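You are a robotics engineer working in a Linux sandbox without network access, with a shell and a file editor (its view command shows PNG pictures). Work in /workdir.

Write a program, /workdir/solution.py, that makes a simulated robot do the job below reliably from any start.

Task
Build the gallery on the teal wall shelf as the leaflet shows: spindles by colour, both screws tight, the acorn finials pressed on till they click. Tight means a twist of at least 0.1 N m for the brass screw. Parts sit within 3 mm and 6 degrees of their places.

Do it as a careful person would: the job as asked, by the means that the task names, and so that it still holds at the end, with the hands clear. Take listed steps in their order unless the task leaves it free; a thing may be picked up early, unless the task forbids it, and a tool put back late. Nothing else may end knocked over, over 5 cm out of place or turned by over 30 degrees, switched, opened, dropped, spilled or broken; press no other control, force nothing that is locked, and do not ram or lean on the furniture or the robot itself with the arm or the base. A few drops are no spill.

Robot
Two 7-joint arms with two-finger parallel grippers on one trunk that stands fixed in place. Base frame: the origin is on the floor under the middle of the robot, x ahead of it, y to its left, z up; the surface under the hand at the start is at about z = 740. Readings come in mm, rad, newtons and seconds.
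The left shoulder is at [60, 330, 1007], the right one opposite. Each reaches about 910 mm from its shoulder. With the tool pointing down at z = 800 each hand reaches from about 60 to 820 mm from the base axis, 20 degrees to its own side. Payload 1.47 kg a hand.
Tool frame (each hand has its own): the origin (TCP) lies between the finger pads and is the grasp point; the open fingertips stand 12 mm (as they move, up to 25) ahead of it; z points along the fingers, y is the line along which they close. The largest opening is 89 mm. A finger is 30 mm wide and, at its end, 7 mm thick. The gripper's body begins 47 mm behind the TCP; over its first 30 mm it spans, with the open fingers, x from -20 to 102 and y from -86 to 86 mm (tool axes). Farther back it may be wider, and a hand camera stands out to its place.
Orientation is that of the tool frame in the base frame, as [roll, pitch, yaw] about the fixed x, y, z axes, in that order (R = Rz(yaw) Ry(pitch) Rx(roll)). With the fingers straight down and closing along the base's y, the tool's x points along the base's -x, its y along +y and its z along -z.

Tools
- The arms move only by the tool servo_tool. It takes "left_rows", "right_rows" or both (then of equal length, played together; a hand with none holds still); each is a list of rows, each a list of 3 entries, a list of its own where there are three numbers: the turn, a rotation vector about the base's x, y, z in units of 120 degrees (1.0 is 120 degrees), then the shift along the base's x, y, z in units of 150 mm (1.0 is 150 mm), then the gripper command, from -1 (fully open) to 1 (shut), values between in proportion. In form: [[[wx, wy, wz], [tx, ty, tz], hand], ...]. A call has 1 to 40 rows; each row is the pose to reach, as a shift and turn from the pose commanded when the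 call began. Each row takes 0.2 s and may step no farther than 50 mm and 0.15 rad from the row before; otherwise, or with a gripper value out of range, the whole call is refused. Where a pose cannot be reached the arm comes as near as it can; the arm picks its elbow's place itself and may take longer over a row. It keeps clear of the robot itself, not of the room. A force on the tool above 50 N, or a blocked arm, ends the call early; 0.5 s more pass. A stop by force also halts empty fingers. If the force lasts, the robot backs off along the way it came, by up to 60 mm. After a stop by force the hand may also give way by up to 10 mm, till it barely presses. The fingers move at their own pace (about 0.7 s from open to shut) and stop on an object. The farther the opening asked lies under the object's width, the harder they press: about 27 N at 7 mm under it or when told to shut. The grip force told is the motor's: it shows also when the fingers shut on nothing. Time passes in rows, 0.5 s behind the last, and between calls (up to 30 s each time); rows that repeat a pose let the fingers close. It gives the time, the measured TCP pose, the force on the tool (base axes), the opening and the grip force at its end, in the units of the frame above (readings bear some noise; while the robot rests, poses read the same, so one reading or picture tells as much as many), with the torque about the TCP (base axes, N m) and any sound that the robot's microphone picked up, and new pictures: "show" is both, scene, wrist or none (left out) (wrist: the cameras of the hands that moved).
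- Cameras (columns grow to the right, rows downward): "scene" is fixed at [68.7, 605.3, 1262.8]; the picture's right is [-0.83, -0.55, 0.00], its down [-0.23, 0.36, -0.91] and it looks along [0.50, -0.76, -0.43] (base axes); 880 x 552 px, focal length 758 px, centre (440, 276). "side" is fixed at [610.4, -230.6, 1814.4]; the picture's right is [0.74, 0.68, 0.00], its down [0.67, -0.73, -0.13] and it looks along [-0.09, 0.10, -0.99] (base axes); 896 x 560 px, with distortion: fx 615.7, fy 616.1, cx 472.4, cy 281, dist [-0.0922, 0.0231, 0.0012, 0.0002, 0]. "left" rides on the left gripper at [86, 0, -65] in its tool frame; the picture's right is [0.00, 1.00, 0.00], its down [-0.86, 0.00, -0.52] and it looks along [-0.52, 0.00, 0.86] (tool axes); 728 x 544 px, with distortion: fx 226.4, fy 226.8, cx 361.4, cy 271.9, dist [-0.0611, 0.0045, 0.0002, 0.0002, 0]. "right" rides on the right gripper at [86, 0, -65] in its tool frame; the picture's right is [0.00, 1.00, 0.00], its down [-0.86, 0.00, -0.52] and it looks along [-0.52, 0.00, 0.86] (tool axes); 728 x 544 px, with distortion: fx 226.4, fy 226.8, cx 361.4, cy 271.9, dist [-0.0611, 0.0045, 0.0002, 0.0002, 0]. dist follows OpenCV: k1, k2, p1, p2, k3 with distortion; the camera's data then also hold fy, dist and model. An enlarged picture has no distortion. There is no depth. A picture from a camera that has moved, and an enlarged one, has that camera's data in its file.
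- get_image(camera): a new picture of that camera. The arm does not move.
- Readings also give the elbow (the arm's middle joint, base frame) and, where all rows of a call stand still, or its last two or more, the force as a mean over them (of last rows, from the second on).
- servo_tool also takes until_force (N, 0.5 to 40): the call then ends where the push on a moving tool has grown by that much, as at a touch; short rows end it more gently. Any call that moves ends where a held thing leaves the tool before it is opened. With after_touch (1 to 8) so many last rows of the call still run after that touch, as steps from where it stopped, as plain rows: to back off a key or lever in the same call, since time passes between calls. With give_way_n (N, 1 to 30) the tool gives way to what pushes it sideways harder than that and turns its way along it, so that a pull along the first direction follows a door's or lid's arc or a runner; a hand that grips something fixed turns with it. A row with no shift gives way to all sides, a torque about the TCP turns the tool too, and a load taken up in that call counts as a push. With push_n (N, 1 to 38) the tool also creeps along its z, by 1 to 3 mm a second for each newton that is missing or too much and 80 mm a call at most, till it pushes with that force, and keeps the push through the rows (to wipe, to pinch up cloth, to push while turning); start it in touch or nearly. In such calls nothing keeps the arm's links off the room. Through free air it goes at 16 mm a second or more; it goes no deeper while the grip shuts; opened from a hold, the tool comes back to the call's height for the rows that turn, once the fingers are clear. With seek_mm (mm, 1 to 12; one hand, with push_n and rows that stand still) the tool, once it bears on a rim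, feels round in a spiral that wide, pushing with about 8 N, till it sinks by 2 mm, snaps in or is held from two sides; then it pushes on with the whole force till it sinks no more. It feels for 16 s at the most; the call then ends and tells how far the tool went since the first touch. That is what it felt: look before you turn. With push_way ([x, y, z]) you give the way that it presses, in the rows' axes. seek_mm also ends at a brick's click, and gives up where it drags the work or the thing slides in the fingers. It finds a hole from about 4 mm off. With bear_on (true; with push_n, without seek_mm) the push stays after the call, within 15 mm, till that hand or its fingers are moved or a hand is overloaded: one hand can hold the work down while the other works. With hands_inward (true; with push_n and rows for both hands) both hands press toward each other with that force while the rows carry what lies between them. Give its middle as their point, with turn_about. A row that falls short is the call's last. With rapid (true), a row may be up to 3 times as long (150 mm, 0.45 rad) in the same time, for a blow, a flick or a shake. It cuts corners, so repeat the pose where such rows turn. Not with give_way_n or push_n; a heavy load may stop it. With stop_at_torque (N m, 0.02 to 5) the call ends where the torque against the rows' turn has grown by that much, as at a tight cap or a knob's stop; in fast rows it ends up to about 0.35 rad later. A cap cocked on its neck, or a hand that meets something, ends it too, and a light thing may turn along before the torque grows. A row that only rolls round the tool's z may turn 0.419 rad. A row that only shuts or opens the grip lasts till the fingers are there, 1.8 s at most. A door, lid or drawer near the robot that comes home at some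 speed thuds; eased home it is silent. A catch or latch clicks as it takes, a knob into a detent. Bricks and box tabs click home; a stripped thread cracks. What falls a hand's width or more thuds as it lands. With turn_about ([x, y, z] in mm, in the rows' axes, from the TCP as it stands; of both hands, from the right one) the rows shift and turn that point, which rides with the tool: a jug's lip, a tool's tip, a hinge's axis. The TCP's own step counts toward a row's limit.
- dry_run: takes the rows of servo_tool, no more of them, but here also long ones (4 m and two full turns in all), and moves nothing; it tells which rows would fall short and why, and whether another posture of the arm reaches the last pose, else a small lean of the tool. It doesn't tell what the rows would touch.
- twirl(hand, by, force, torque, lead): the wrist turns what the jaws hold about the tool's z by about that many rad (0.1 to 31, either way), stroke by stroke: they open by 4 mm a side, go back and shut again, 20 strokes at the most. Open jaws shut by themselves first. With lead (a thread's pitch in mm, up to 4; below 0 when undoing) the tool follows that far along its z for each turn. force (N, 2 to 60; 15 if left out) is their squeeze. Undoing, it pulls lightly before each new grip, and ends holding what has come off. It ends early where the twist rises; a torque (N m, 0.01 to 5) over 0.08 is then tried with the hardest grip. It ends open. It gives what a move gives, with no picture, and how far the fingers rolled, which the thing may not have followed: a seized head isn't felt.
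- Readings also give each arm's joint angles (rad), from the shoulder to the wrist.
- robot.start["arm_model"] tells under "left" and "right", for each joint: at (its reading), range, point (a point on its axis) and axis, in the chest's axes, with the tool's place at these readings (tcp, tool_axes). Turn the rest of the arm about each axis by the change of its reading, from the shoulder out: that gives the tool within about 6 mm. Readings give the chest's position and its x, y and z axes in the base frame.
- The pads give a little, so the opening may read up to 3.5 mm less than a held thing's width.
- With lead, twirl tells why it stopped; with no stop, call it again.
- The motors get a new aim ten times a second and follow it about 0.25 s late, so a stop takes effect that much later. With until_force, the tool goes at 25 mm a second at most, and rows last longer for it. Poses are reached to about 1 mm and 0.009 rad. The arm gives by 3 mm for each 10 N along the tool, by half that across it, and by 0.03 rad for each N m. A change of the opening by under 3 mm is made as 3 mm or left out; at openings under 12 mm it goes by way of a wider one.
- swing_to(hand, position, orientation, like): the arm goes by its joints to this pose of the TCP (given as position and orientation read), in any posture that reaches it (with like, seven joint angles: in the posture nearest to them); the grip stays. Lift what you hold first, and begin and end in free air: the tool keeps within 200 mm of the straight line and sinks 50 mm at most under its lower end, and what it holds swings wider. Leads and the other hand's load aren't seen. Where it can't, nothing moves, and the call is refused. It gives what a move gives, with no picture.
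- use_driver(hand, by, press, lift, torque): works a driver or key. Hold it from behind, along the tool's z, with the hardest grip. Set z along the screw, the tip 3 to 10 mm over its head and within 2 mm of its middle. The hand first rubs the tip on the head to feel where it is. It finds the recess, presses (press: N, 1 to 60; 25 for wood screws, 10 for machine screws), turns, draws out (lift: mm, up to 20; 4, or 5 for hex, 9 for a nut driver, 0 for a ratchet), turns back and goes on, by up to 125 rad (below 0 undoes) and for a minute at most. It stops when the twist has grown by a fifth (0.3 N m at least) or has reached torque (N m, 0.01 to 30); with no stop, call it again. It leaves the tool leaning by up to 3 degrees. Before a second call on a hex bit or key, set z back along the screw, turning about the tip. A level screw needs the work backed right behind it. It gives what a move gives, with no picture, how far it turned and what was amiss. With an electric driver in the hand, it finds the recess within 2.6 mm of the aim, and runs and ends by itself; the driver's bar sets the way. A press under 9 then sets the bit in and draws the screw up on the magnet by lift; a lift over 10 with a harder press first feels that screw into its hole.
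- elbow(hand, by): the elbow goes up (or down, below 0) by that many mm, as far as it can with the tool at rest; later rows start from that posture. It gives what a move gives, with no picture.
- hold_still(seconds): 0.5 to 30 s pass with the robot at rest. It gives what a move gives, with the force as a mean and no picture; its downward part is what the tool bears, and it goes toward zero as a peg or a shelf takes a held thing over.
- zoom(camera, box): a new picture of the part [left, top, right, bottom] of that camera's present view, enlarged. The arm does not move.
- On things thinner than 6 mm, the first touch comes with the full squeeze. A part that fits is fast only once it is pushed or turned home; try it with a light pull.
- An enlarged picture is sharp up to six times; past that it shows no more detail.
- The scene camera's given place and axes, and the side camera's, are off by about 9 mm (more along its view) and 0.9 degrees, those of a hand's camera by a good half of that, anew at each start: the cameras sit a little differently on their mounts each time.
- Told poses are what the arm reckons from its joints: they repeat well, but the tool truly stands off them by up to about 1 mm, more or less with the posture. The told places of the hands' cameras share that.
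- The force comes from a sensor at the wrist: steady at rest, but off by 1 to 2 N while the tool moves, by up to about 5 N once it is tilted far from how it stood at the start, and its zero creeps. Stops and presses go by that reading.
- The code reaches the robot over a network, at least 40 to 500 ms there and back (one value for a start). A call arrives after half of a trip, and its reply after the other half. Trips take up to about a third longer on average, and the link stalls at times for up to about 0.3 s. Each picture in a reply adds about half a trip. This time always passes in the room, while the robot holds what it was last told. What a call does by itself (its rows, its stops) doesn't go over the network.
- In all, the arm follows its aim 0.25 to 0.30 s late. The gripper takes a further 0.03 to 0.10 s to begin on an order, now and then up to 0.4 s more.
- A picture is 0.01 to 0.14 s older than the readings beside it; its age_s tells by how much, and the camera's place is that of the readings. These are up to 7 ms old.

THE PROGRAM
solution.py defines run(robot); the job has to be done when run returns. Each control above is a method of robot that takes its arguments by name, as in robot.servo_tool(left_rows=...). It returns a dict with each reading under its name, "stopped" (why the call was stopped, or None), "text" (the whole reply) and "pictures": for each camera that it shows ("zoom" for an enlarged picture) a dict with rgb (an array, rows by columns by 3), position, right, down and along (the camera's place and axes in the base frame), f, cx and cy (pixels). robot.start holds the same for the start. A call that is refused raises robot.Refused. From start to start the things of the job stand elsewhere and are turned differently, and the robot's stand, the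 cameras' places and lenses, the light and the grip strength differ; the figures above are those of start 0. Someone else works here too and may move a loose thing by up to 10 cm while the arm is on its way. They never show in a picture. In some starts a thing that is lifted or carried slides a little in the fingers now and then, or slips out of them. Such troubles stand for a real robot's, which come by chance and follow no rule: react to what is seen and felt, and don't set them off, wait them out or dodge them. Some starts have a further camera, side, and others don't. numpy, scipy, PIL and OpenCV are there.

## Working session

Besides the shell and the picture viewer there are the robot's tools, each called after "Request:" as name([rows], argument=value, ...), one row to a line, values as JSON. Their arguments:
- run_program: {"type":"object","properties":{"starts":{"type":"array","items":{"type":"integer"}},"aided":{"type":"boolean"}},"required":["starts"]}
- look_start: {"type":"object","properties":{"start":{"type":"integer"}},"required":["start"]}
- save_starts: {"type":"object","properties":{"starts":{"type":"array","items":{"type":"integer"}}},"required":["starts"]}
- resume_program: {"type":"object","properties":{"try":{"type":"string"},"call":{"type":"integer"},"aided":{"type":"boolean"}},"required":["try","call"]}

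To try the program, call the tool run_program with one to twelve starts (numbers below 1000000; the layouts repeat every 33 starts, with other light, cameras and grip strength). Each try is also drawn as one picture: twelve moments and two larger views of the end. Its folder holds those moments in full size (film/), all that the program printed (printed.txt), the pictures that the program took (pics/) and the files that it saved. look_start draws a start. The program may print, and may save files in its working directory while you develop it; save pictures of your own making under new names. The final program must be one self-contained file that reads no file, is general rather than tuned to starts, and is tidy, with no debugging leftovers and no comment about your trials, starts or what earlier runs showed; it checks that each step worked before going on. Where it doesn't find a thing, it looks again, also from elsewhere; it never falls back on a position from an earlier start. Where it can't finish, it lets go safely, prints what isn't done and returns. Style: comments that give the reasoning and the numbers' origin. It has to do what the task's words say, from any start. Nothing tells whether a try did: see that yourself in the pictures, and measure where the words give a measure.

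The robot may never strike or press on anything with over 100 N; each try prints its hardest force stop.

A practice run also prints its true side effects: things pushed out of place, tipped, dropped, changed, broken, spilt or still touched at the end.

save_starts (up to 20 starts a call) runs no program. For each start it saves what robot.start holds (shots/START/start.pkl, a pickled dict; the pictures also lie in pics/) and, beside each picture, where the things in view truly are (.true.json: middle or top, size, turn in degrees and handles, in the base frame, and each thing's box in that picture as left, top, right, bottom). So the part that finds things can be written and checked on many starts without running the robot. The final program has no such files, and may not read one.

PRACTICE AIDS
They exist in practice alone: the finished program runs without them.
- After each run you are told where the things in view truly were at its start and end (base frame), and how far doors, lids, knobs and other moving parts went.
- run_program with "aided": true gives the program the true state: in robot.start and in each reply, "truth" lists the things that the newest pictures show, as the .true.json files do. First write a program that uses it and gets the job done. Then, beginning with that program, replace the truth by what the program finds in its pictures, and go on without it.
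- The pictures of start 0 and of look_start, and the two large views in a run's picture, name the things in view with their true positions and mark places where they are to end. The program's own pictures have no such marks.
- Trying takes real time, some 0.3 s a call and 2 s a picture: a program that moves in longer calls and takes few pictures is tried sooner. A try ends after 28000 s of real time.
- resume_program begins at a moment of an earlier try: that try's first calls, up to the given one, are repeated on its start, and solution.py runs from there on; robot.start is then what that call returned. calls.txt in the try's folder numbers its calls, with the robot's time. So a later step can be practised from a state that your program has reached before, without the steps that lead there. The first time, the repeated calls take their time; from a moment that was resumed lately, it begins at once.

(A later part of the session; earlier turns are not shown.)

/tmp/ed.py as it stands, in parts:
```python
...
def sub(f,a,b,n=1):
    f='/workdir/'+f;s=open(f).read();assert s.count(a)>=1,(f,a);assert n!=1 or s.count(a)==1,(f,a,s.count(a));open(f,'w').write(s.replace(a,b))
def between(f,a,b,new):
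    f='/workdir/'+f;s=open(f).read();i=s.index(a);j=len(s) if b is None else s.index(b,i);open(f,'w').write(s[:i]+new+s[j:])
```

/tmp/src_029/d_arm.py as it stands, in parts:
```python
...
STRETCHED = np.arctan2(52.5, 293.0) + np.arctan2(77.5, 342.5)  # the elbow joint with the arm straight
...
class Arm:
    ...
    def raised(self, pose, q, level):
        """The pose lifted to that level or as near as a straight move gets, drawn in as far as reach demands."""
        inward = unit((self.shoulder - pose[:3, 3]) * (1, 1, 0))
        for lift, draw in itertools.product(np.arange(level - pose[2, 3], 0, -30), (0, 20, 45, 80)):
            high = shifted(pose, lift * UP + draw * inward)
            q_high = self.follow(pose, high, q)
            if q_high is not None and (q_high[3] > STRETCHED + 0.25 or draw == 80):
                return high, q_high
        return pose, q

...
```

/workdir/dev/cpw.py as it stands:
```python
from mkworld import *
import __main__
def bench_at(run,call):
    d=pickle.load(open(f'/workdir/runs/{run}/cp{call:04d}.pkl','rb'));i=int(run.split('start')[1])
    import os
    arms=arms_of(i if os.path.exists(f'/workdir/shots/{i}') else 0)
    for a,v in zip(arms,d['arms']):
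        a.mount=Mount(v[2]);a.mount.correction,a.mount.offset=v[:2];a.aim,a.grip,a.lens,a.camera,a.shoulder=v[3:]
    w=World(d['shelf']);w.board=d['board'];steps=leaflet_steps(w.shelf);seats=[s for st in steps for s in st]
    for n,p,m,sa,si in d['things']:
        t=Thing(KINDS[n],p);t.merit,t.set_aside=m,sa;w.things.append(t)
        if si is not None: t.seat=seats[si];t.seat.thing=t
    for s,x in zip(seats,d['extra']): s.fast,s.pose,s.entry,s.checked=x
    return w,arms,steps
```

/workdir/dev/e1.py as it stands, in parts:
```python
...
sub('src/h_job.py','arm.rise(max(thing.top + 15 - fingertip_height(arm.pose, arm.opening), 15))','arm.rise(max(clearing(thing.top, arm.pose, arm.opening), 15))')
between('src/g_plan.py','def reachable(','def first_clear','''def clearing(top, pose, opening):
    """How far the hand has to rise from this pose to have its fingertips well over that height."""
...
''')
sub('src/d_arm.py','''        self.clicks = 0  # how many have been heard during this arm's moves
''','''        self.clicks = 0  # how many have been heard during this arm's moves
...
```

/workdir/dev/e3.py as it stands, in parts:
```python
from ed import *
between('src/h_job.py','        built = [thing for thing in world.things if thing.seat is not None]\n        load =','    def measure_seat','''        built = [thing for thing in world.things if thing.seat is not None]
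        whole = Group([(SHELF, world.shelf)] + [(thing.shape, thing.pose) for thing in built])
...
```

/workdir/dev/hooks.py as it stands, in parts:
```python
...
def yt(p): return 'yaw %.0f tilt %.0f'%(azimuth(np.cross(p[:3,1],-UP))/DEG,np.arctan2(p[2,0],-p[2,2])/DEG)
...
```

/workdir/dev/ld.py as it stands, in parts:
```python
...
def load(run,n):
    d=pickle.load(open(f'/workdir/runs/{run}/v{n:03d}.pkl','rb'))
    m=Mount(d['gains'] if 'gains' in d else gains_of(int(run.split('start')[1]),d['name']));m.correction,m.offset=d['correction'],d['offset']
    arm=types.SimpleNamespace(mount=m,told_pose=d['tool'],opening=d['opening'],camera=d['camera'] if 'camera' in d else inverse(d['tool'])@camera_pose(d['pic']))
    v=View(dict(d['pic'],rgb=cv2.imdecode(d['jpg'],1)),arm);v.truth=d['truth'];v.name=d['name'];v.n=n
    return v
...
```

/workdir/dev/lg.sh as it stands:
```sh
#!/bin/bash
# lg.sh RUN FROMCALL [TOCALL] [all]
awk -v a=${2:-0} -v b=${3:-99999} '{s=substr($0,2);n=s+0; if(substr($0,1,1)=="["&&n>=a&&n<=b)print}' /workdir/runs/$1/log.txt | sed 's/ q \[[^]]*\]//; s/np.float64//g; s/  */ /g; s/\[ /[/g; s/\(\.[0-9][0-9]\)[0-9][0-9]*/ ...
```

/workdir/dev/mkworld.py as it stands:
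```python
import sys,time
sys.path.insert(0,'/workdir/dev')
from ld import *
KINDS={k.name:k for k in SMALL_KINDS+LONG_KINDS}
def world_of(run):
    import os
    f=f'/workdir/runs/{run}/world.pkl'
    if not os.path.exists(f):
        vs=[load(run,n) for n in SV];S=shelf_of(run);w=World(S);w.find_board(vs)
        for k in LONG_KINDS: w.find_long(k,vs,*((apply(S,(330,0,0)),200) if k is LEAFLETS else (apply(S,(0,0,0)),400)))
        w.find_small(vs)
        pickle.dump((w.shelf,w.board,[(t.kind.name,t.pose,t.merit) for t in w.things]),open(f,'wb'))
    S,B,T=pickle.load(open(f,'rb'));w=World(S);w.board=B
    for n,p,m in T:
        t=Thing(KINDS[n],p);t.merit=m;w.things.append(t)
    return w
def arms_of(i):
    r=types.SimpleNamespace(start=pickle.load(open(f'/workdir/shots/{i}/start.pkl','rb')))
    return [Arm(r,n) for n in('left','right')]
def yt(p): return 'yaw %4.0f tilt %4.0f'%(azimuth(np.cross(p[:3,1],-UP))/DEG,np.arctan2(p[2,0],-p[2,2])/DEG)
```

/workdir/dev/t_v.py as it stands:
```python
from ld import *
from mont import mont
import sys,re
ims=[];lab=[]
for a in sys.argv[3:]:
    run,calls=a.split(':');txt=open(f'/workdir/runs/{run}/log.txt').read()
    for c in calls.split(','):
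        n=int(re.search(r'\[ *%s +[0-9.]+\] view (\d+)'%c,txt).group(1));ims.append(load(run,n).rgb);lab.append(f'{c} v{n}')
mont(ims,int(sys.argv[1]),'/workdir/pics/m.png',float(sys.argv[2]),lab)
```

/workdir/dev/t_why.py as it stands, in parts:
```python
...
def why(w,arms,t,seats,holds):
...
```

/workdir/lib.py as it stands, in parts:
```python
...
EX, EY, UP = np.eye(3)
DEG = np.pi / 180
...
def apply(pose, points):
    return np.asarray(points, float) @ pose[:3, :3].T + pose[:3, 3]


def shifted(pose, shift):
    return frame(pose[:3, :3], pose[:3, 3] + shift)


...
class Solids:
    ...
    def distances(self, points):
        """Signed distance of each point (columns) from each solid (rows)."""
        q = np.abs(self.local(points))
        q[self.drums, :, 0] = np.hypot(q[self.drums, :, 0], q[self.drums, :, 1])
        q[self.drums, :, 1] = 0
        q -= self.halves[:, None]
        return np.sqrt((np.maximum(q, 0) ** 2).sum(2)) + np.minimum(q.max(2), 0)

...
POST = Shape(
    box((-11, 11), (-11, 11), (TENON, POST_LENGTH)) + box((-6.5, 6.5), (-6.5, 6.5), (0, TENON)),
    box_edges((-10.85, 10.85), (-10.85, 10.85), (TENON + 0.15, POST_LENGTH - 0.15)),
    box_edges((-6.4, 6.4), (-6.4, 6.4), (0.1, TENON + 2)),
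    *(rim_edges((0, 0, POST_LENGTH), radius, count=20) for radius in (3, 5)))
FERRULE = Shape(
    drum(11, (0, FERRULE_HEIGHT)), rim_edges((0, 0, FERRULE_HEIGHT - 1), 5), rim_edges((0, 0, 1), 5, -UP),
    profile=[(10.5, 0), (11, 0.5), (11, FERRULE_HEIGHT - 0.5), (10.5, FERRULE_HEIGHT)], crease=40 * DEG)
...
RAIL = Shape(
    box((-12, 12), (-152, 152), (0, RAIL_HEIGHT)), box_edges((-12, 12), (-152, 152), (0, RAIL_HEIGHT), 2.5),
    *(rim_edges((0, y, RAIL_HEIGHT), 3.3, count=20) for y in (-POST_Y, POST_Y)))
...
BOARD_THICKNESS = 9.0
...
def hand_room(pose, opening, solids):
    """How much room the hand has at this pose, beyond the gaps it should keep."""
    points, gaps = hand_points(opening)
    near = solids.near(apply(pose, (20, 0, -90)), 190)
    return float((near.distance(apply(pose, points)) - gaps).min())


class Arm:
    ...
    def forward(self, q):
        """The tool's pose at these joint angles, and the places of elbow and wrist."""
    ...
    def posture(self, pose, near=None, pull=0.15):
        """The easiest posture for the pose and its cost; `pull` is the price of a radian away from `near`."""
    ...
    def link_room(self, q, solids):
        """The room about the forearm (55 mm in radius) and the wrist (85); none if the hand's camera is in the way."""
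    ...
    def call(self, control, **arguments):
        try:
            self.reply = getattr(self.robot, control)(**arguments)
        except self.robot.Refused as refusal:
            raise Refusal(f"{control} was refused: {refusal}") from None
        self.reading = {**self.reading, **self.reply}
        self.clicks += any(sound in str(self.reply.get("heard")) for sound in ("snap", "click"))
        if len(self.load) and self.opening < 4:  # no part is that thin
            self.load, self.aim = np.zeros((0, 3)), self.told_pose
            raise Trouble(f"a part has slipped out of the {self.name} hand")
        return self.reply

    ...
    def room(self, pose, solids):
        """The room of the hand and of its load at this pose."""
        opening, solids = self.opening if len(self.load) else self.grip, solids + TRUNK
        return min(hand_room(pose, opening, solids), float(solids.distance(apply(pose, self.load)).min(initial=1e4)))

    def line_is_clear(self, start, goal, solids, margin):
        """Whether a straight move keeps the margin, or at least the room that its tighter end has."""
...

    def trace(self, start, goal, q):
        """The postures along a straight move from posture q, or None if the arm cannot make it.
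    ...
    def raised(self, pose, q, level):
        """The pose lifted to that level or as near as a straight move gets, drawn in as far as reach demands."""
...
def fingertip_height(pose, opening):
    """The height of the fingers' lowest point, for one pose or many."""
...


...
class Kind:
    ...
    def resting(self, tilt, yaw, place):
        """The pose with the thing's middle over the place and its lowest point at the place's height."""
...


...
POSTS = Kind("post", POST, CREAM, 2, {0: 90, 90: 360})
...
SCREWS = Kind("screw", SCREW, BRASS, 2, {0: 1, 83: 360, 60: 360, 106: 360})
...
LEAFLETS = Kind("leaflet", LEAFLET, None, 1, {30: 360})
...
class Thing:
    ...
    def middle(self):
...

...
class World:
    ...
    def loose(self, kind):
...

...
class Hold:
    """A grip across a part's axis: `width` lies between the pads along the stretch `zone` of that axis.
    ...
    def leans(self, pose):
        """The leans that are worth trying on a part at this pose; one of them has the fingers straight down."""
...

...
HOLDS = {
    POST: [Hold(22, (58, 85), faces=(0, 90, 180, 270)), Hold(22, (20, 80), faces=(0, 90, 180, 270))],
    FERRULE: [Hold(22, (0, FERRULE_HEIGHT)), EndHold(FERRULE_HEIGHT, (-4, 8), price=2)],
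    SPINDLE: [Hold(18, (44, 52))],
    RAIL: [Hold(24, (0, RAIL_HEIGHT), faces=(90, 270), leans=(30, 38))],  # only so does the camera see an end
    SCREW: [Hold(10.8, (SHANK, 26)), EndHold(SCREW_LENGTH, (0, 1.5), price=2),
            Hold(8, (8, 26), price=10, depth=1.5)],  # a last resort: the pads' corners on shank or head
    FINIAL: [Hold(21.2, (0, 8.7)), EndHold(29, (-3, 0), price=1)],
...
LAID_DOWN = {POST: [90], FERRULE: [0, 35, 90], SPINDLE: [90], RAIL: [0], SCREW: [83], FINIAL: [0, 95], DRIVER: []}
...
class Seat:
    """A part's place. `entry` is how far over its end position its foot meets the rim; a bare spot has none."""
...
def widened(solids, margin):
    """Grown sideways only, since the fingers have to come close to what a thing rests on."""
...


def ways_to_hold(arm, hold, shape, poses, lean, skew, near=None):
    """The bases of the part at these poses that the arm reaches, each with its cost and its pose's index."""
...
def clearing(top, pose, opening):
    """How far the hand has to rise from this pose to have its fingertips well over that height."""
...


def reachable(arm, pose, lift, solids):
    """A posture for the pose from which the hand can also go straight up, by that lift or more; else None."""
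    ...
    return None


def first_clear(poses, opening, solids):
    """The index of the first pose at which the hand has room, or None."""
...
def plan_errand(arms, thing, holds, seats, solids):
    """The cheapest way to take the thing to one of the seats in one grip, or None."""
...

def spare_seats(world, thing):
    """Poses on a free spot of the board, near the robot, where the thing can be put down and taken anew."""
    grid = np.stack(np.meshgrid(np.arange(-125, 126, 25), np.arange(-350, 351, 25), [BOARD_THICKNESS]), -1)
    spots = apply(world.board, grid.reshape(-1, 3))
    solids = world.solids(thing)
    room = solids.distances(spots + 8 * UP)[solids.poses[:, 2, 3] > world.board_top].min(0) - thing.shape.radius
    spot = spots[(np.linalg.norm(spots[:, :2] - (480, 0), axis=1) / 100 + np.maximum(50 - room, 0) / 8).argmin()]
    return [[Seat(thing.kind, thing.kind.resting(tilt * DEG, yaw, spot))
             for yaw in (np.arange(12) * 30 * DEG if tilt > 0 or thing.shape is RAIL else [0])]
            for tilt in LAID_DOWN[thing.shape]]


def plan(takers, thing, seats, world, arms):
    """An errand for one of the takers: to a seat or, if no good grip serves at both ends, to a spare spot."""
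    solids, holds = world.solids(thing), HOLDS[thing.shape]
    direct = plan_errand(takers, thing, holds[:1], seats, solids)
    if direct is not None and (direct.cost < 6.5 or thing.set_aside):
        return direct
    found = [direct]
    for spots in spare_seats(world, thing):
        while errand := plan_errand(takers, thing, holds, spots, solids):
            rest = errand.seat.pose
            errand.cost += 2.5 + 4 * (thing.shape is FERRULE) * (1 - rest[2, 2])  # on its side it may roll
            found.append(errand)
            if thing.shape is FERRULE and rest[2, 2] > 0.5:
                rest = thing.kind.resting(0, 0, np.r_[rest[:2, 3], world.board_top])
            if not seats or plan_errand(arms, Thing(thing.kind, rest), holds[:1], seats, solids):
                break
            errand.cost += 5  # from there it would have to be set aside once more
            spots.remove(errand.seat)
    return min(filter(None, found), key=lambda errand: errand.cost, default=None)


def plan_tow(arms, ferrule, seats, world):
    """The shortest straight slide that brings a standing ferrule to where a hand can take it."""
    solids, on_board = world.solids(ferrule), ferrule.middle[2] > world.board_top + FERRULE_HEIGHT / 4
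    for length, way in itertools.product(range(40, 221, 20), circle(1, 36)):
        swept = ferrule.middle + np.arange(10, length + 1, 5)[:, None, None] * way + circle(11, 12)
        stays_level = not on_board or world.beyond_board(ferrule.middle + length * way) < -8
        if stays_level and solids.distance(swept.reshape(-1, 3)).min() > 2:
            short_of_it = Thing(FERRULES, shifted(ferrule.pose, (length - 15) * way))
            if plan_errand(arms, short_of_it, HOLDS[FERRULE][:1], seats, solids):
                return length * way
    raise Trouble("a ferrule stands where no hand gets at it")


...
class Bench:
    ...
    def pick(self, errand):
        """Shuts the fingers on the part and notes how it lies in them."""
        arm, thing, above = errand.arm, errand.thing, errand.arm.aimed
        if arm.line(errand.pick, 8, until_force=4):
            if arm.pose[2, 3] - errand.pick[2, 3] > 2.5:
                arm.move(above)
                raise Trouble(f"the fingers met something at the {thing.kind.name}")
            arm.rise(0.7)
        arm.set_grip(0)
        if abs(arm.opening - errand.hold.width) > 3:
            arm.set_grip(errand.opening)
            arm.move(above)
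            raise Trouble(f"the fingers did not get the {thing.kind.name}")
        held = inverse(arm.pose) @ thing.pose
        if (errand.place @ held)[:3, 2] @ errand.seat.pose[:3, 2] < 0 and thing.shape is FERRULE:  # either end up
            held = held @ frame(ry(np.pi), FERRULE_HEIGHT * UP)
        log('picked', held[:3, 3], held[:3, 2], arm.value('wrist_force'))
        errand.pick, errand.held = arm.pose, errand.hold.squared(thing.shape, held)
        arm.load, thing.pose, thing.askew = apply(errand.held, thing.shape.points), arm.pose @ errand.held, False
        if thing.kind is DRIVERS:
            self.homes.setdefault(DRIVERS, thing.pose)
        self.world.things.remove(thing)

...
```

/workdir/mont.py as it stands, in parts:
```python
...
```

```bash
cd /workdir; W=200 dev/lg.sh 029_start60 136 340 | grep -E "search|TROUBLE|inspect|plan|8[78][0-9]\.[0-9 ]* +(9|10)[0-9]\." | cut -c1-200 | head -70; grep -n "\[524 " runs/029_start57/log.txt | cut -c1-250
```

```text
136 search post [711.38 -268.06 775.51] 0
159 search post [708.51 -298.5 749.68] 0
176 search post [708.37 -118.5 749.68] 0
201 search post [548.51 -298.63 749.68] 0
206 search post [878.51 -298.37 749.68] 0
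215 search post [708.65 -478.5 749.68] 0
240 search post [548.37 -118.63 749.68] 0
245 search post [878.37 -118.37 749.68] 0
272 search post [548.65 -478.63 749.68] 0
279 search post [878.65 -478.37 749.68] 0
287 search post [708.22 61.5 749.68] 0
302 search post [548.22 61.37 749.68] 0
307 second look post [890.31 100.63 751.53] 0.4 -> post [882.48 91.69 777.16] [0.61 0.01 0.79] 5.5 [0.99 267.82 0.74]
307 search post [878.22 61.63 749.68] 1
312 second look post [882.53 91.66 777.04] 5.2 -> post [882.77 91.72 775.84] [0.62 0.01 0.79] 5.0 [1. 288.46 0.64]
312 inspect post [882.77 91.72 775.84] [0.62 0.01 0.79] [1. 288.46 0.64] moved [0.29 0.03 -1.32]
312 TROUBLE no grip on the post has room 
315 TROUBLE no post is found that can be gripped 
318 TROUBLE no post is found that can be gripped 
321 TROUBLE no post is found that can be gripped 
324 TROUBLE no post is found that can be gripped 
327 TROUBLE no post is found that can be gripped 
330 TROUBLE no post is found that can be gripped 
333 TROUBLE no post is found that can be gripped 
336 TROUBLE no post is found that can be gripped 
625:[524  847.8]    r servo_tool 1  p [ 817.2 -248.8  874.7] yaw 30 tilt 19 w 12.9 0.0 F [-0.2  0.  -0.7] T [ 0.   -0.06 -0.01] q [ 0.06  0.94  0.02  0.99  0.15  0.91 -0.53]  
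626:[524  847.8] TROUBLE no free way for the right hand 
627:[524  847.8] CHECKPOINT 524 14 cpu 201
```

```bash
cd /workdir/dev; cat t_why.py | head -50; cat > t_s60.py <<'EOF'
from cpw import *
import lib,time
w,arms,steps=bench_at('029_start60',315)
for a in arms: a.reading={a.name+'_joint angles':np.array([0.586, -0.213, 0.077, 1.939, 0.016, 1.415, -2.484])}
t=w.loose(POSTS)[0];print(t.middle,t.pose,w.table,[ (x.pose,x.middle) for x in w.loose(LEAFLETS)])
solids=w.solids(t)
for arm in arms:
  for hi,hold in enumerate(HOLDS[POST]):
    for lean in hold.leans(t.pose):
        picks=ways_to_hold(arm,hold,POST,[t.pose],lean,0.3,arm.joints)
        if not picks: continue
        costs,grips=hold.grips(lean)
        for c,base,_ in picks:
            out=[]
            for gap,margin in ((6,5),(2.5,1),(1.7,-.3)):
                i=first_clear(base@grips,22+2*gap,widened(solids,margin)+t.solids)
                if i is None: out.append(None);continue
                pose=base@grips[i];q=arm.posture(pose)[0]
                out.append((round(costs[i],1),pose[:3,3].round(0).tolist(),None if q is None else round(arm.link_room(q,solids)),reachable(arm,pose,clearing(t.top,pose,30),solids) is not None))
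            print(arm.name,hi,round(lean/DEG),round(c,1),yt(base@grips[0]),out)
EOF
python3 t_s60.py; python3 t_v.py 2 0.9 029_start60:310,312
```

```text
from mkworld import *
def built(w,upto):
    for step in leaflet_steps(w.shelf)[:upto]:
        for s in step:
            l=w.loose(s.kind)
            if l: t=l[0];s.thing=t;t.seat=s;t.pose=s.pose
def why(w,arms,t,seats,holds):
    S=w.solids(t);shape=t.shape
    for arm in arms:
      for hold in holds:
        for lean in hold.leans(t.pose):
            picks=ways_to_hold(arm,hold,shape,[t.pose],lean,0.3,arm.joints)
            places=ways_to_hold(arm,hold,shape,[s.pose for s in seats],lean,0.1)
            if not picks: continue
            c,g=hold.grips(lean)
            op=hold.width+5;P,G=hand_points(op);best=(-99,)
            for _,base,_ in picks[:4]:
                for j,gg in enumerate(g[::3]):
                    D=(widened(S.near(t.middle,250),1)+t.solids).distances(apply(base@gg,P))-G
                    a,b=np.unravel_index(D.argmin(),D.shape)
                    best=max(best,(round(D.min(),1),3*j,int(a),tuple(P[b].round())))
            high=(fingertip_height(places[0][1]@g,hold.width)>seats[places[0][2]].floor+1.3) if places else np.zeros(len(g),bool)
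            r=best_pick(arm,t,hold.width,c[high],g[high],picks,S) if high.any() else (None,None,None)
            print(arm.name,type(hold).__name__,'lean',round(lean/DEG),'picks',len(picks),'places',len(places),'high',high.sum(),len(g),'room',best,'pick',r[0],'place',None if r[1] is None else best_place(arm,seats,hold.width,r[1],places,S)[0])
if __name__=='__main__':
    w=world_of('009_start15');arms=arms_of(15)
    t=min(w.loose(SCREWS),key=lambda t:np.linalg.norm((t.middle-w.shelf[:3,3])[:2]-(47,-276)));print(apply(inverse(w.shelf),t.middle),w.shelf[:3,:3].T@t.pose[:3,2])
    for o in w.things: print(o.kind.name,apply(inverse(w.shelf),o.middle).round(),o.pose[:3,2].round(2))
    built(w,4)
    for sp in spare_seats(w,t): why(w,arms[1:],t,sp,HOLDS[SCREW])
    f=min(w.loose(FINIALS),key=lambda t:np.linalg.norm((t.middle-w.shelf[:3,3])[:2]-(59,-356)))
    built(w,5);seats=leaflet_steps(w.shelf)[5]
    e=plan(arms,f,seats,w);f.pose=e.seat.pose;print(f.pose)
    why(w,arms,f,seats,HOLDS[FINIAL][:1])
[882.67  91.59 774.89] [[  0.76   0.16   0.63 856.04]
 [ -0.22   0.98   0.01  91.02]
 [ -0.61  -0.15   0.78 741.71]
 [  0.     0.     0.     1.  ]] 740.6803734420191 [(array([[   0.87,   -0.01,    0.5 ,  885.73],
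       [   0.01,    1.  ,    0.01, -124.29],
       [  -0.5 ,   -0.01,    0.87,  740.57],
       [   0.  ,    0.  ,    0.  ,    1.  ]]), array([ 959.8 , -122.61,  869.26]))]
left 0 90 2.0 yaw  -10 tilt   52 [None, (np.float64(0.4), [887.0, 96.0, 810.0], -3, False), (np.float64(0.4), [887.0, 96.0, 810.0], -3, False)]
left 0 105 2.3 yaw  -10 tilt   67 [None, None, None]
left 1 75 3.2 yaw  -10 tilt   37 [(np.float64(2.3), [868.0, 96.0, 787.0], 24, True), (np.float64(1.8), [874.0, 95.0, 791.0], 26, True), (np.float64(1.8), [877.0, 95.0, 794.0], 28, True)]
left 1 90 1.7 yaw  -10 tilt   52 [None, None, None]
left 1 105 1.9 yaw  -10 tilt   67 [None, None, None]
```

```bash
cd /workdir/dev; cat >> t_s60.py <<'EOF'
from t_why import why
for sp in spare_seats(w,t):
    print(sp[0].pose[:3,3]);why(w,arms[:1],t,sp,HOLDS[POST])
print(plan(arms,t,[s for s in steps[0] if s.thing is None],w,arms))
hold=HOLDS[POST][1];arm=arms[0];lean=75*DEG
c,g=hold.grips(lean);base=ways_to_hold(arm,hold,POST,[t.pose],lean,0.3,arm.joints)[0][1]
pl=ways_to_hold(arm,hold,POST,[s.pose for s in sp],lean,0.1)
for j in range(len(g)):
    if hand_room(base@g[j],27,widened(solids,1)+t.solids)>0.8: print(j,round(c[j],2),g[j][:3,3],fingertip_height(pl[0][1]@g[j],22)-sp[0].floor)
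EOF
python3 t_s60.py | tail -32
```

```text
[882.67  91.59 774.89] [[  0.76   0.16   0.63 856.04]
 [ -0.22   0.98   0.01  91.02]
 [ -0.61  -0.15   0.78 741.71]
 [  0.     0.     0.     1.  ]] 740.6803734420191 [(array([[   0.87,   -0.01,    0.5 ,  885.73],
       [   0.01,    1.  ,    0.01, -124.29],
       [  -0.5 ,   -0.01,    0.87,  740.57],
       [   0.  ,    0.  ,    0.  ,    1.  ]]), array([ 959.8 , -122.61,  869.26]))]
left 0 90 2.0 yaw  -10 tilt   52 [None, (np.float64(0.4), [887.0, 96.0, 810.0], -3, False), (np.float64(0.4), [887.0, 96.0, 810.0], -3, False)]
left 0 105 2.3 yaw  -10 tilt   67 [None, None, None]
left 1 75 3.2 yaw  -10 tilt   37 [(np.float64(2.3), [868.0, 96.0, 787.0], 24, True), (np.float64(1.8), [874.0, 95.0, 791.0], 26, True), (np.float64(1.8), [877.0, 95.0, 794.0], 28, True)]
left 1 90 1.7 yaw  -10 tilt   52 [None, None, None]
left 1 105 1.9 yaw  -10 tilt   67 [None, None, None]
[ 517.39 -328.87  760.5 ]
left Hold lean 90 picks 1 places 0 high 0 700 room (np.float64(2.5), 516, 16, (np.float64(4.0), np.float64(-14.0), np.float64(12.0))) pick None place None
left Hold lean 105 picks 1 places 0 high 0 779 room (np.float64(-6.2), 672, 6, (np.float64(-53.0), np.float64(20.0), np.float64(-84.0))) pick None place None
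left Hold lean 75 picks 1 places 0 high 0 783 room (np.float64(2.5), 780, 16, (np.float64(-8.0), np.float64(-14.0), np.float64(17.0))) pick None place None
left Hold lean 90 picks 1 places 0 high 0 700 room (np.float64(-1.0), 699, 6, (np.float64(-53.0), np.float64(7.0), np.float64(-84.0))) pick None place None
left Hold lean 105 picks 1 places 0 high 0 783 room (np.float64(-10.5), 225, 5, (np.float64(-32.0), np.float64(39.0), np.float64(-88.0))) pick None place None
NoneTraceback (most recent call last):
  File "/workdir/dev/t_s60.py", line 29, in <module>
    if hand_room(base@g[j],27,widened(solids,1)+t.solids)>0.8: print(j,round(c[j],2),g[j][:3,3],fingertip_height(pl[0][1]@g[j],22)-sp[0].floor)
                                                                                                                 ~~^^^
IndexError: list index out of range
```

View /workdir/pics/m.png

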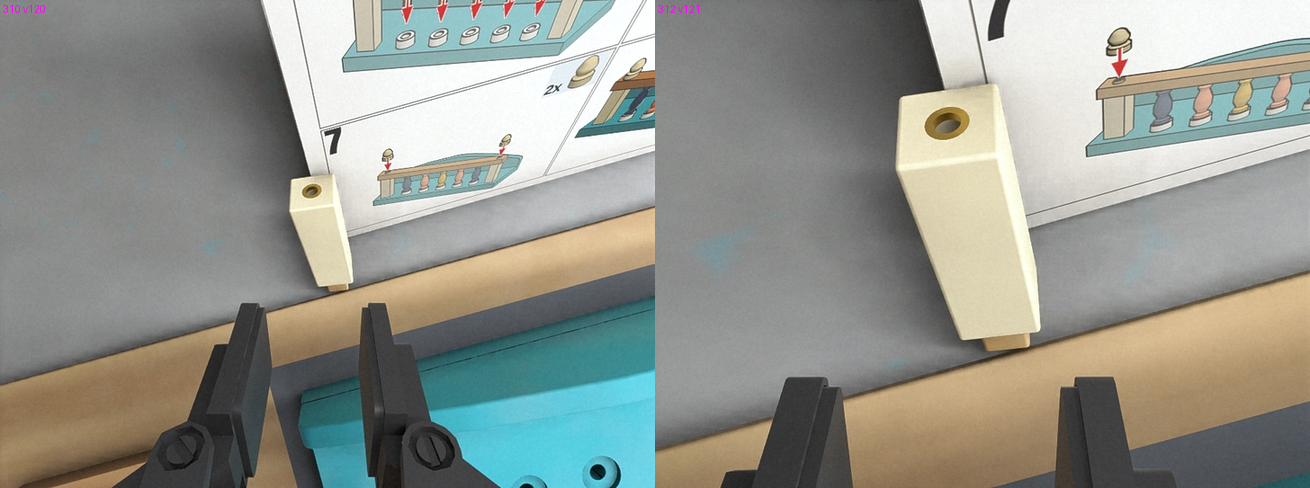

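```bash
cd /workdir/dev; python3 - <<'EOF'
from ed import *
sub('src/g_plan.py','''def spare_seats(world, thing):
    """Poses on a free spot of the board, near the robot, where the thing can be put down and taken anew."""''','''def spare_seats(world, thing, near):
    """Poses on a free spot of the board, near that place, where the thing can be put down and taken anew."""''')
sub('src/g_plan.py','spots[:, :2] - (480, 0), axis=1)','spots[:, :2] - near, axis=1)')
between('src/g_plan.py','def plan(takers','def plan_tow','''def plans_aside(takers, thing, seats, world, arms, near):
    """Errands that set the thing aside near that place, priced by how it could go on from there to a seat."""
    solids, holds = world.solids(thing), HOLDS[thing.shape]
    for spots in spare_seats(world, thing, near):
        while errand := plan_errand(takers, thing, holds, spots, solids):
            rest = errand.seat.pose
            errand.cost += 2.5 + 4 * (thing.shape is FERRULE) * (1 - rest[2, 2])  # on its side it may roll
            if thing.shape is FERRULE and rest[2, 2] > 0.5:
                rest = thing.kind.resting(0, 0, np.r_[rest[:2, 3], world.board_top])
            stuck = bool(seats) and not plan_errand(arms, Thing(thing.kind, rest), holds[:1], seats, solids)
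            errand.cost += 5 * stuck  # from there it would have to be set aside once more
            yield errand
            if not stuck:
                break
            spots.remove(errand.seat)


def plan(takers, thing, seats, world, arms):
    """An errand for one of the takers: to a seat or, if no good grip serves at both ends, to a spare spot."""
    direct = plan_errand(takers, thing, HOLDS[thing.shape][:1], seats, world.solids(thing))
    if direct is not None and (direct.cost < 6.5 or thing.set_aside):
        return direct
    for y in (0, 300 * np.sign(thing.middle[1])):  # the middle serves both arms, if it has room
        aside = list(plans_aside(takers, thing, seats, world, arms, (480, y)))
        if aside:
            break
    return min(filter(None, [direct] + aside), key=lambda errand: errand.cost, default=None)


''')
sub('src/g_plan.py','Hold(8, (8, 26), price=10, depth=1.5)','Hold(7.5, (8, 26), price=10, depth=1.5)')
sub('src/h_job.py','''        if abs(arm.opening - errand.hold.width) > 3:
''','''        if abs(arm.opening - errand.hold.width) > 3.5:  # the pads give by that much at the most
''')
sub('src/d_arm.py','self.opening < 4:  # no part is that thin','self.opening < 3:  # no part is that thin')
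EOF
cd ..;  python3 build.py dev/hooks.py dev/main.py; grep -h "slipped" -B6 runs/029_start82/log.txt runs/02[67]*/log.txt | grep -o " w [0-9.]* [0-9.]*" | sort | uniq -c | sort -k3 -n | head -5; cd dev; cat > t_s60.py <<'EOF'
from cpw import *
import lib,time
w,arms,steps=bench_at('029_start60',315)
for a in arms: a.reading={a.name+'_joint angles':np.array([0.586, -0.213, 0.077, 1.939, 0.016, 1.415, -2.484])}
t=w.loose(POSTS)[0]
e=plan(arms,t,[s for s in steps[0] if s.thing is None],w,arms)
print(e and (e.arm.name,round(e.cost,1),e.pick[:3,3],yt(e.pick),e.opening,e.seat.pose[:3,3],yt(e.place)))
w,arms,steps=bench_at('029_start57',524)
arm=arms[1];q0=np.array([ 0.06,0.94,0.02,0.99,0.15,0.91,-0.53])
for a in arms: a.reading={a.name+'_joint angles':q0,a.name+'_gripper_width':13}
t=w.loose(SCREWS)[0]
e=plan([arm],t,[s for s in steps[4] if s.thing is None],w,arms)
print(e and (e.arm.name,round(e.cost,1),e.pick[:3,3],yt(e.pick),e.opening,e.seat.pose[:3,3],yt(e.place)),e.q_pick)
goal=shifted(e.pick, clearing(t.top, e.pick, e.opening) * UP);qg=arm.posture(goal,e.q_pick,pull=2)[0];S=w.solids();start=arm.aimed
print(qg,arm.room(goal,S),arm.room(start,S))
for level in min(start[2, 3], goal[2, 3]) + np.array([0, 25, 50, 80, 110, 150, 200, 260]):
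    (up, q_up), (over, q_over) = arm.raised(start, q0, level), arm.raised(goal, qg, level)
    path=arm.trace(up,over,q_up)
    print(level,up[:3,3],over[:3,3],'%.0f %.0f'%(arm.room(up,S),arm.room(over,S)),arm.line_is_clear(start,up,S,4),arm.line_is_clear(over,goal,S,4),path and np.abs(path[-1]-q_over).max(),
      min(arm.room(arm.forward(q)[0],S) for q in np.linspace(q_up,q_over,30)),min(arm.link_room(q,S) for q in np.linspace(q_up,q_over,30)))
EOF
python3 t_s60.py
```

```text
      1  w 0.0 15.2
      1  w 0.0 21.3
      1  w 0.0 22.9
      1  w 0.0 23.3
      1  w 10.8 24.5
None
('right', np.float64(25.9), array([ 866.17, -222.4 ,  770.41]), 'yaw  157 tilt  -23', 10.9, array([570.88,   3.08, 751.7 ]), 'yaw -150 tilt  -23') [ 0.17  1.39 -0.05  0.51 -0.09  0.83 -2.49]
[ 0.17  1.33 -0.04  0.56 -0.1   0.85 -2.49] 11.806883635954442 65.67816544561707
795.6920322274462 [ 817.2 -248.8  874.7] [ 866.17 -222.4   795.69] 66 12 True True 0.2280904244283442 9.916616687555377 55.70889260869828
820.6920322274462 [ 817.2 -248.8  874.7] [ 846.34 -225.05  820.69] 66 -5 True True 0.282702070361653 -5.307954582077041 82.30655647467674
845.6920322274462 [ 817.2 -248.8  874.7] [ 846.34 -225.05  845.69] 66 13 True False 0.2723259630204673 12.538212261069958 105.17302320447249
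875.6920322274462 [ 817.2  -248.8   875.69] [ 846.34 -225.05  875.69] 66 36 True True 0.25888020153783653 36.10879079741703 133.18719746014744
905.6920322274462 [ 817.2  -248.8   905.69] [ 846.34 -225.05  905.69] 101 61 True True 0.23301635413158528 60.6075039744254 161.60929118473513
945.6920322274462 [ 817.2  -248.8   945.69] [ 846.34 -225.05  945.69] 9995 97 True True None 97.23125352722907 200.03797234010602
995.6920322274462 [ 797.31 -250.93  995.69] [ 821.56 -228.36  995.69] 9995 9995 True True 0.23644820696845525 9995.0 252.3196048289447
1055.6920322274464 [ 772.46 -253.6  1055.69] [ 786.87 -233.   1055.69] 9995 9995 True False 0.2668526554699799 9995.0 317.35189271438134
```

```bash
cd /workdir/dev; python3 - <<'EOF'
from ed import *
sub('src/d_arm.py','(q_high[3] > STRETCHED + 0.25 or draw == 80)','(q_high[3] > min(STRETCHED + 0.25, q[3]) or draw == 80)')
EOF
cd ..;  python3 build.py dev/hooks.py dev/main.py; cd dev; cat >> t_s60.py <<'EOF'
from t_why import why
w,arms,steps=bench_at('029_start60',315)
for a in arms: a.reading={a.name+'_joint angles':np.array([0.586, -0.213, 0.077, 1.939, 0.016, 1.415, -2.484])}
t=w.loose(POSTS)[0];solids=w.solids(t)
for sp in spare_seats(w,t,(480,300)):
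    print(sp[0].pose[:3,3],apply(sp[0].pose,POST.middle));why(w,arms[:1],t,sp,HOLDS[POST])
for o in w.things: print(o.kind.name,o.middle)
hold=HOLDS[POST][1];arm=arms[0];lean=75*DEG
c,g=hold.grips(lean);base=ways_to_hold(arm,hold,POST,[t.pose],lean,0.3,arm.joints)[0][1]
pl=ways_to_hold(arm,hold,POST,[s.pose for s in sp],lean,0.1)
for j in range(0,len(g),7):
    if hand_room(base@g[j],27,widened(solids,1)+t.solids)>0.8: print(j,round(c[j],2),g[j][:3,3],fingertip_height(pl[0][1]@g[j],22)-sp[0].floor)
EOF
python3 t_s60.py
```

```text
None
('right', np.float64(25.9), array([ 866.17, -222.4 ,  770.41]), 'yaw  157 tilt  -23', 10.9, array([570.88,   3.08, 751.7 ]), 'yaw -150 tilt  -23') [ 0.17  1.39 -0.05  0.51 -0.09  0.83 -2.49]
[ 0.17  1.33 -0.04  0.56 -0.1   0.85 -2.49] 11.806883635954442 65.67816544561707
795.6920322274462 [ 817.2 -248.8  874.7] [ 866.17 -222.4   795.69] 66 12 True True 0.2280904244283442 9.916616687555377 55.70889260869828
820.6920322274462 [ 817.2 -248.8  874.7] [ 866.17 -222.4   820.69] 66 10 True True 0.21841990460457247 9.18893286554375 78.56645980121621
845.6920322274462 [ 817.2 -248.8  874.7] [ 846.34 -225.05  845.69] 66 13 True False 0.2723259630204673 12.538212261069958 105.17302320447249
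875.6920322274462 [ 817.2  -248.8   875.69] [ 846.34 -225.05  875.69] 66 36 True True 0.25888020153783653 36.10879079741703 133.18719746014744
905.6920322274462 [ 817.2  -248.8   905.69] [ 846.34 -225.05  905.69] 101 61 True True 0.23301635413158528 60.6075039744254 161.60929118473513
945.6920322274462 [ 817.2  -248.8   945.69] [ 846.34 -225.05  945.69] 9995 97 True True None 97.23125352722907 200.03797234010602
995.6920322274462 [ 797.31 -250.93  995.69] [ 821.56 -228.36  995.69] 9995 9995 True True 0.23644820696845525 9995.0 252.3196048289447
1055.6920322274464 [ 772.46 -253.6  1055.69] [ 786.87 -233.   1055.69] 9995 9995 True False 0.2668526554699799 9995.0 317.35189271438134
[ 517.39 -328.87  760.5 ] [ 559.94 -328.87  760.5 ]
left Hold lean 90 picks 1 places 0 high 0 700 room (np.float64(2.5), 516, 16, (np.float64(4.0), np.float64(-14.0), np.float64(12.0))) pick None place None
left Hold lean 105 picks 1 places 0 high 0 779 room (np.float64(-6.2), 672, 6, (np.float64(-53.0), np.float64(20.0), np.float64(-84.0))) pick None place None
left Hold lean 75 picks 1 places 0 high 0 783 room (np.float64(2.5), 780, 16, (np.float64(-8.0), np.float64(-14.0), np.float64(17.0))) pick None place None
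left Hold lean 90 picks 1 places 0 high 0 700 room (np.float64(-1.0), 699, 6, (np.float64(-53.0), np.float64(7.0), np.float64(-84.0))) pick None place None
left Hold lean 105 picks 1 places 0 high 0 783 room (np.float64(-10.5), 225, 5, (np.float64(-32.0), np.float64(39.0), np.float64(-88.0))) pick None place None
screwdriver [ 823.6  -314.02  761.91]
leaflet [ 959.8  -122.61  869.26]
ferrule [ 647.98 -115.76  756.75]
blue spindle [615.15 266.12 796.38]
finial [ 623.87 -456.47  750.64]
orange spindle [685.13 296.11 796.39]
orange spindle [615.18 210.96 796.38]
ferrule [ 562.33 -208.26  756.73]
ferrule [ 501.42 -178.32  747.71]
ferrule [ 757.5  -242.61  756.74]
finial [ 702.91 -454.13  750.66]
blue spindle [685.16 240.92 796.37]
ferrule [ 583.63 -459.24  747.7 ]
yellow spindle [614.94 321.09 796.38]
post [708.19 106.5  797.23]
screw [ 654.63 -246.24  754.03]
rail [594.85 -29.06 757.74]
screw [ 714.72 -345.15  754.01]
ferrule [ 694.61 -437.29  751.68]
post [882.67  91.59 774.89]Traceback (most recent call last):
  File "/workdir/dev/t_s60.py", line 32, in <module>
    if hand_room(base@g[j],27,widened(solids,1)+t.solids)>0.8: print(j,round(c[j],2),g[j][:3,3],fingertip_height(pl[0][1]@g[j],22)-sp[0].floor)
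                                                                                                                 ~~^^^
IndexError: list index out of range
```

View /workdir/start0/pics/000_side.png

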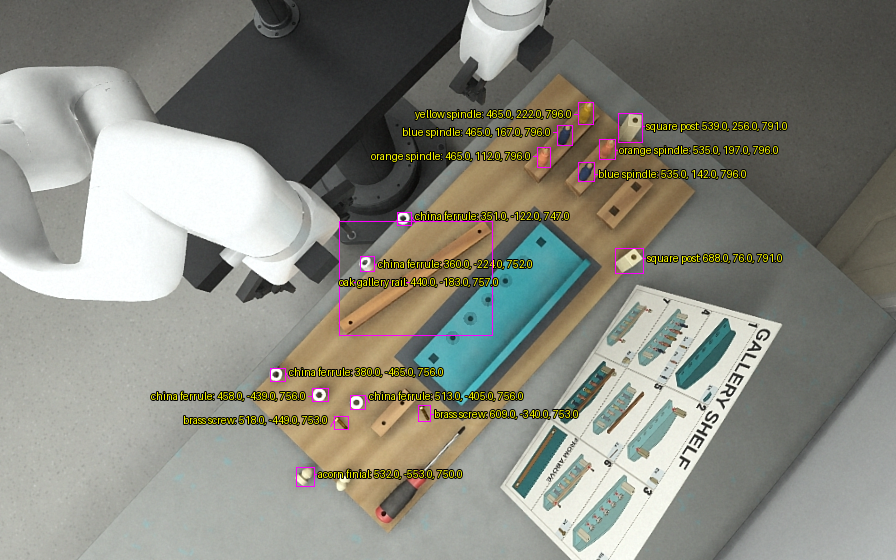

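```bash
cd /workdir; grep -n "^BOARD" -A3 src/b_shapes.py; python3 - <<'EOF'
import numpy as np,json,cv2
d=json.load(open('/workdir/start0/pics/000_side.json'));print(d)
EOF
```

```text
251:BOARD_THICKNESS = 9.0
252:BOARD_BOXES = [((-165, 165), (-400, 400), (0, 9)), ((-87.7, -51.7), (215, 375), (9, 35)),
253-               ((-17.7, 18.3), (245, 350), (9, 35)), ((60.3, 100.3), (240, 350), (9, 24)),
254-               ((22.3, 48.3), (-290, -205), (9, 24))]
255:BOARD = Shape(sum((box(*bounds) for bounds in BOARD_BOXES), Solids()),
256-              *(box_edges(*bounds, 6) for bounds in BOARD_BOXES))
257-
258-
{'position': [610.4, -230.6, 1814.4], 'right': [0.7372, 0.6757, 0.0], 'down': [0.6695, -0.7305, -0.1346], 'along': [-0.091, 0.0993, -0.9909], 'f': 615.7, 'cx': 472.4, 'cy': 281.0, 'fy': 616.1, 'dist': [-0.0922, 0.0231, 0.0012, 0.0002, 0], 'model': 'radial', 'age_s': 0.033}
```

```bash
cd /workdir/dev; python3 - <<'EOF'
from ed import *
between('src/g_plan.py','def spare_seats','def plans_aside','''def spare_seats(world, thing, count):
    """Poses on so many free spots of the board, near the robot, where the thing can be put down and taken anew."""
    def room(points):
        return solids.distances(points)[solids.poses[:, 2, 3] > world.board_top].min(0)

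    grid = np.stack(np.meshgrid(np.arange(-125, 126, 25), np.arange(-350, 351, 25), [BOARD_THICKNESS]), -1)
    spots, solids, chosen = apply(world.board, grid.reshape(-1, 3)), world.solids(thing), []
    crowding = np.maximum(50 + thing.shape.radius - room(spots + 8 * UP), 0)
    for spot in spots[(np.linalg.norm(spots[:, :2] - (480, 0), axis=1) / 100 + crowding / 8).argsort()]:
        if len(chosen) < count and all(np.linalg.norm(spot - other) > 60 for other in chosen):
            chosen.append(spot)
    for tilt in LAID_DOWN[thing.shape]:
        yaws = np.arange(12) * 30 * DEG if tilt > 0 or thing.shape is RAIL else [0]
        poses = [thing.kind.resting(tilt * DEG, yaw, spot) for spot in chosen for yaw in yaws]
        yield [Seat(thing.kind, pose) for pose in poses if room(apply(pose, thing.shape.points)).min() > 5]


''')
sub('src/g_plan.py','''def plans_aside(takers, thing, seats, world, arms, near):
    """Errands that set the thing aside near that place, priced by how it could go on from there to a seat."""''','''def plans_aside(takers, thing, seats, world, arms, count):
    """Errands that set the thing aside on one of so many spots, priced by how it could go on to a seat."""''')
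sub('src/g_plan.py','spare_seats(world, thing, near):\n        while','spare_seats(world, thing, count):\n        while')
sub('src/g_plan.py','''    for y in (0, 300 * np.sign(thing.middle[1])):  # the middle serves both arms, if it has room
        aside = list(plans_aside(takers, thing, seats, world, arms, (480, y)))
        if aside:
            break
''','''    aside = list(plans_aside(takers, thing, seats, world, arms, 1))
    if direct is None and not aside:  # the best spot may be out of reach for the only arm that gets at the thing
        aside = list(itertools.islice(plans_aside(takers, thing, seats, world, arms, 12), 3))
''')
EOF
cd ..;  python3 build.py dev/hooks.py dev/main.py; cd dev; cat > t_s60.py <<'EOF'
from cpw import *
import lib,time
w,arms,steps=bench_at('029_start60',315)
for a in arms: a.reading={a.name+'_joint angles':np.array([0.586, -0.213, 0.077, 1.939, 0.016, 1.415, -2.484])}
t=w.loose(POSTS)[0];t0=time.time()
e=plan(arms,t,[s for s in steps[0] if s.thing is None],w,arms)
print(e and (e.arm.name,round(e.cost,1),e.pick[:3,3],yt(e.pick),e.opening,apply(e.seat.pose,POST.middle),e.seat.pose[:3,2],yt(e.place)),time.time()-t0)
for sp in spare_seats(w,t,12): print(len(sp),{tuple(apply(s.pose,POST.middle).round()) for s in sp})
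EOF
python3 t_s60.py;  python3 t_plan.py 0 1 9 2>&1 | tail -40 | cut -c1-150
```

```text
('left', np.float64(16.3), array([867.83,  95.96, 787.12]), 'yaw  -10 tilt   37', 34, array([559.89, 171.13, 760.54]), array([-0.87,  0.5 ,  0.  ]), 'yaw  150 tilt  -15') 1.1958117485046387
72 {(np.float64(560.0), np.float64(-329.0), np.float64(760.0)), (np.float64(635.0), np.float64(-354.0), np.float64(760.0)), (np.float64(635.0), np.float64(146.0), np.float64(761.0)), (np.float64(635.0), np.float64(-204.0), np.float64(761.0)), (np.float64(635.0), np.float64(-4.0), np.float64(761.0)), (np.float64(560.0), np.float64(246.0), np.float64(761.0)), (np.float64(635.0), np.float64(71.0), np.float64(761.0)), (np.float64(710.0), np.float64(171.0), np.float64(761.0)), (np.float64(560.0), np.float64(171.0), np.float64(761.0)), (np.float64(560.0), np.float64(71.0), np.float64(761.0)), (np.float64(585.0), np.float64(-254.0), np.float64(761.0)), (np.float64(560.0), np.float64(-4.0), np.float64(761.0))}
start 0 [ 555.98 -129.07  769.06]
  screw          [  51. -212.  -16.] tilt  83 RELAY r 6.4 Hold yaw  163 tilt   -0 open 22.8 -> [-84. 125. -17.] yaw  180 tilt   -0
  finial         [  29. -389.  -10.] tilt  95 r 6.0 yaw  -72 tilt   -5 open 33.2 -> 135.0 yaw  -45 tilt   90 [-0.34  0.59 -0.03  1.79  0.12  0.82  0.8
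  finial         [ -26. -424.  -19.] tilt  95 r 6.8 yaw   91 tilt   -5 open 29.2 -> -135.0 yaw   75 tilt   90 [-0.43  0.45  0.02  2.08 -0.16  0.58 -1.
  time 21
start 1 [707.41  24.02 769.7 ]
  ferrule        [140. -84. -13.] tilt   0 NO PLAN
  ferrule        [   4. -395.  -13.] tilt   0 r 4.6 yaw  173 tilt  -30 open 34 -> 88.0 yaw -120 tilt  -30 [-0.13  0.65  0.02  1.92 -0.44  0.05 -2.69] 
  finial         [  74. -292.  -10.] tilt  95 r 7.8 yaw  -17 tilt   -0 open 33.2 -> -135.0 yaw   45 tilt   95 [-0.    1.19  0.12  0.74  0.02  1.17  0.
  finial         [ -48. -382.  -10.] tilt  95 RELAY r 5.2 EndHold yaw   67 tilt    0 open 41 -> [-135.  -18.   -9.] yaw  120 tilt    0
      then l 6.3 yaw -150 tilt   -5 open 33.2 -> 135.0 yaw  -45 tilt   90 [ 0.62  0.64 -0.01  1.72 -0.11  0.74 -1.92] [ 0.3   0.65 -0.31  2.05  2.4   
  time 31
start 9 [608.11  70.5  769.93]
  screw          [ 157. -232.  -25.] tilt  83 RELAY r 6.7 EndHold yaw   -0 tilt   15 open 39.0 -> [-129.  -64.  -17.] yaw   30 tilt   15
  finial         [  -2. -335.   -6.] tilt   0 r 5.5 yaw  106 tilt  -30 open 33.2 -> 135.0 yaw -105 tilt  -30 [ 0.34  0.56 -0.06  1.9  -0.7   0.82 -1.0
  time 15
```

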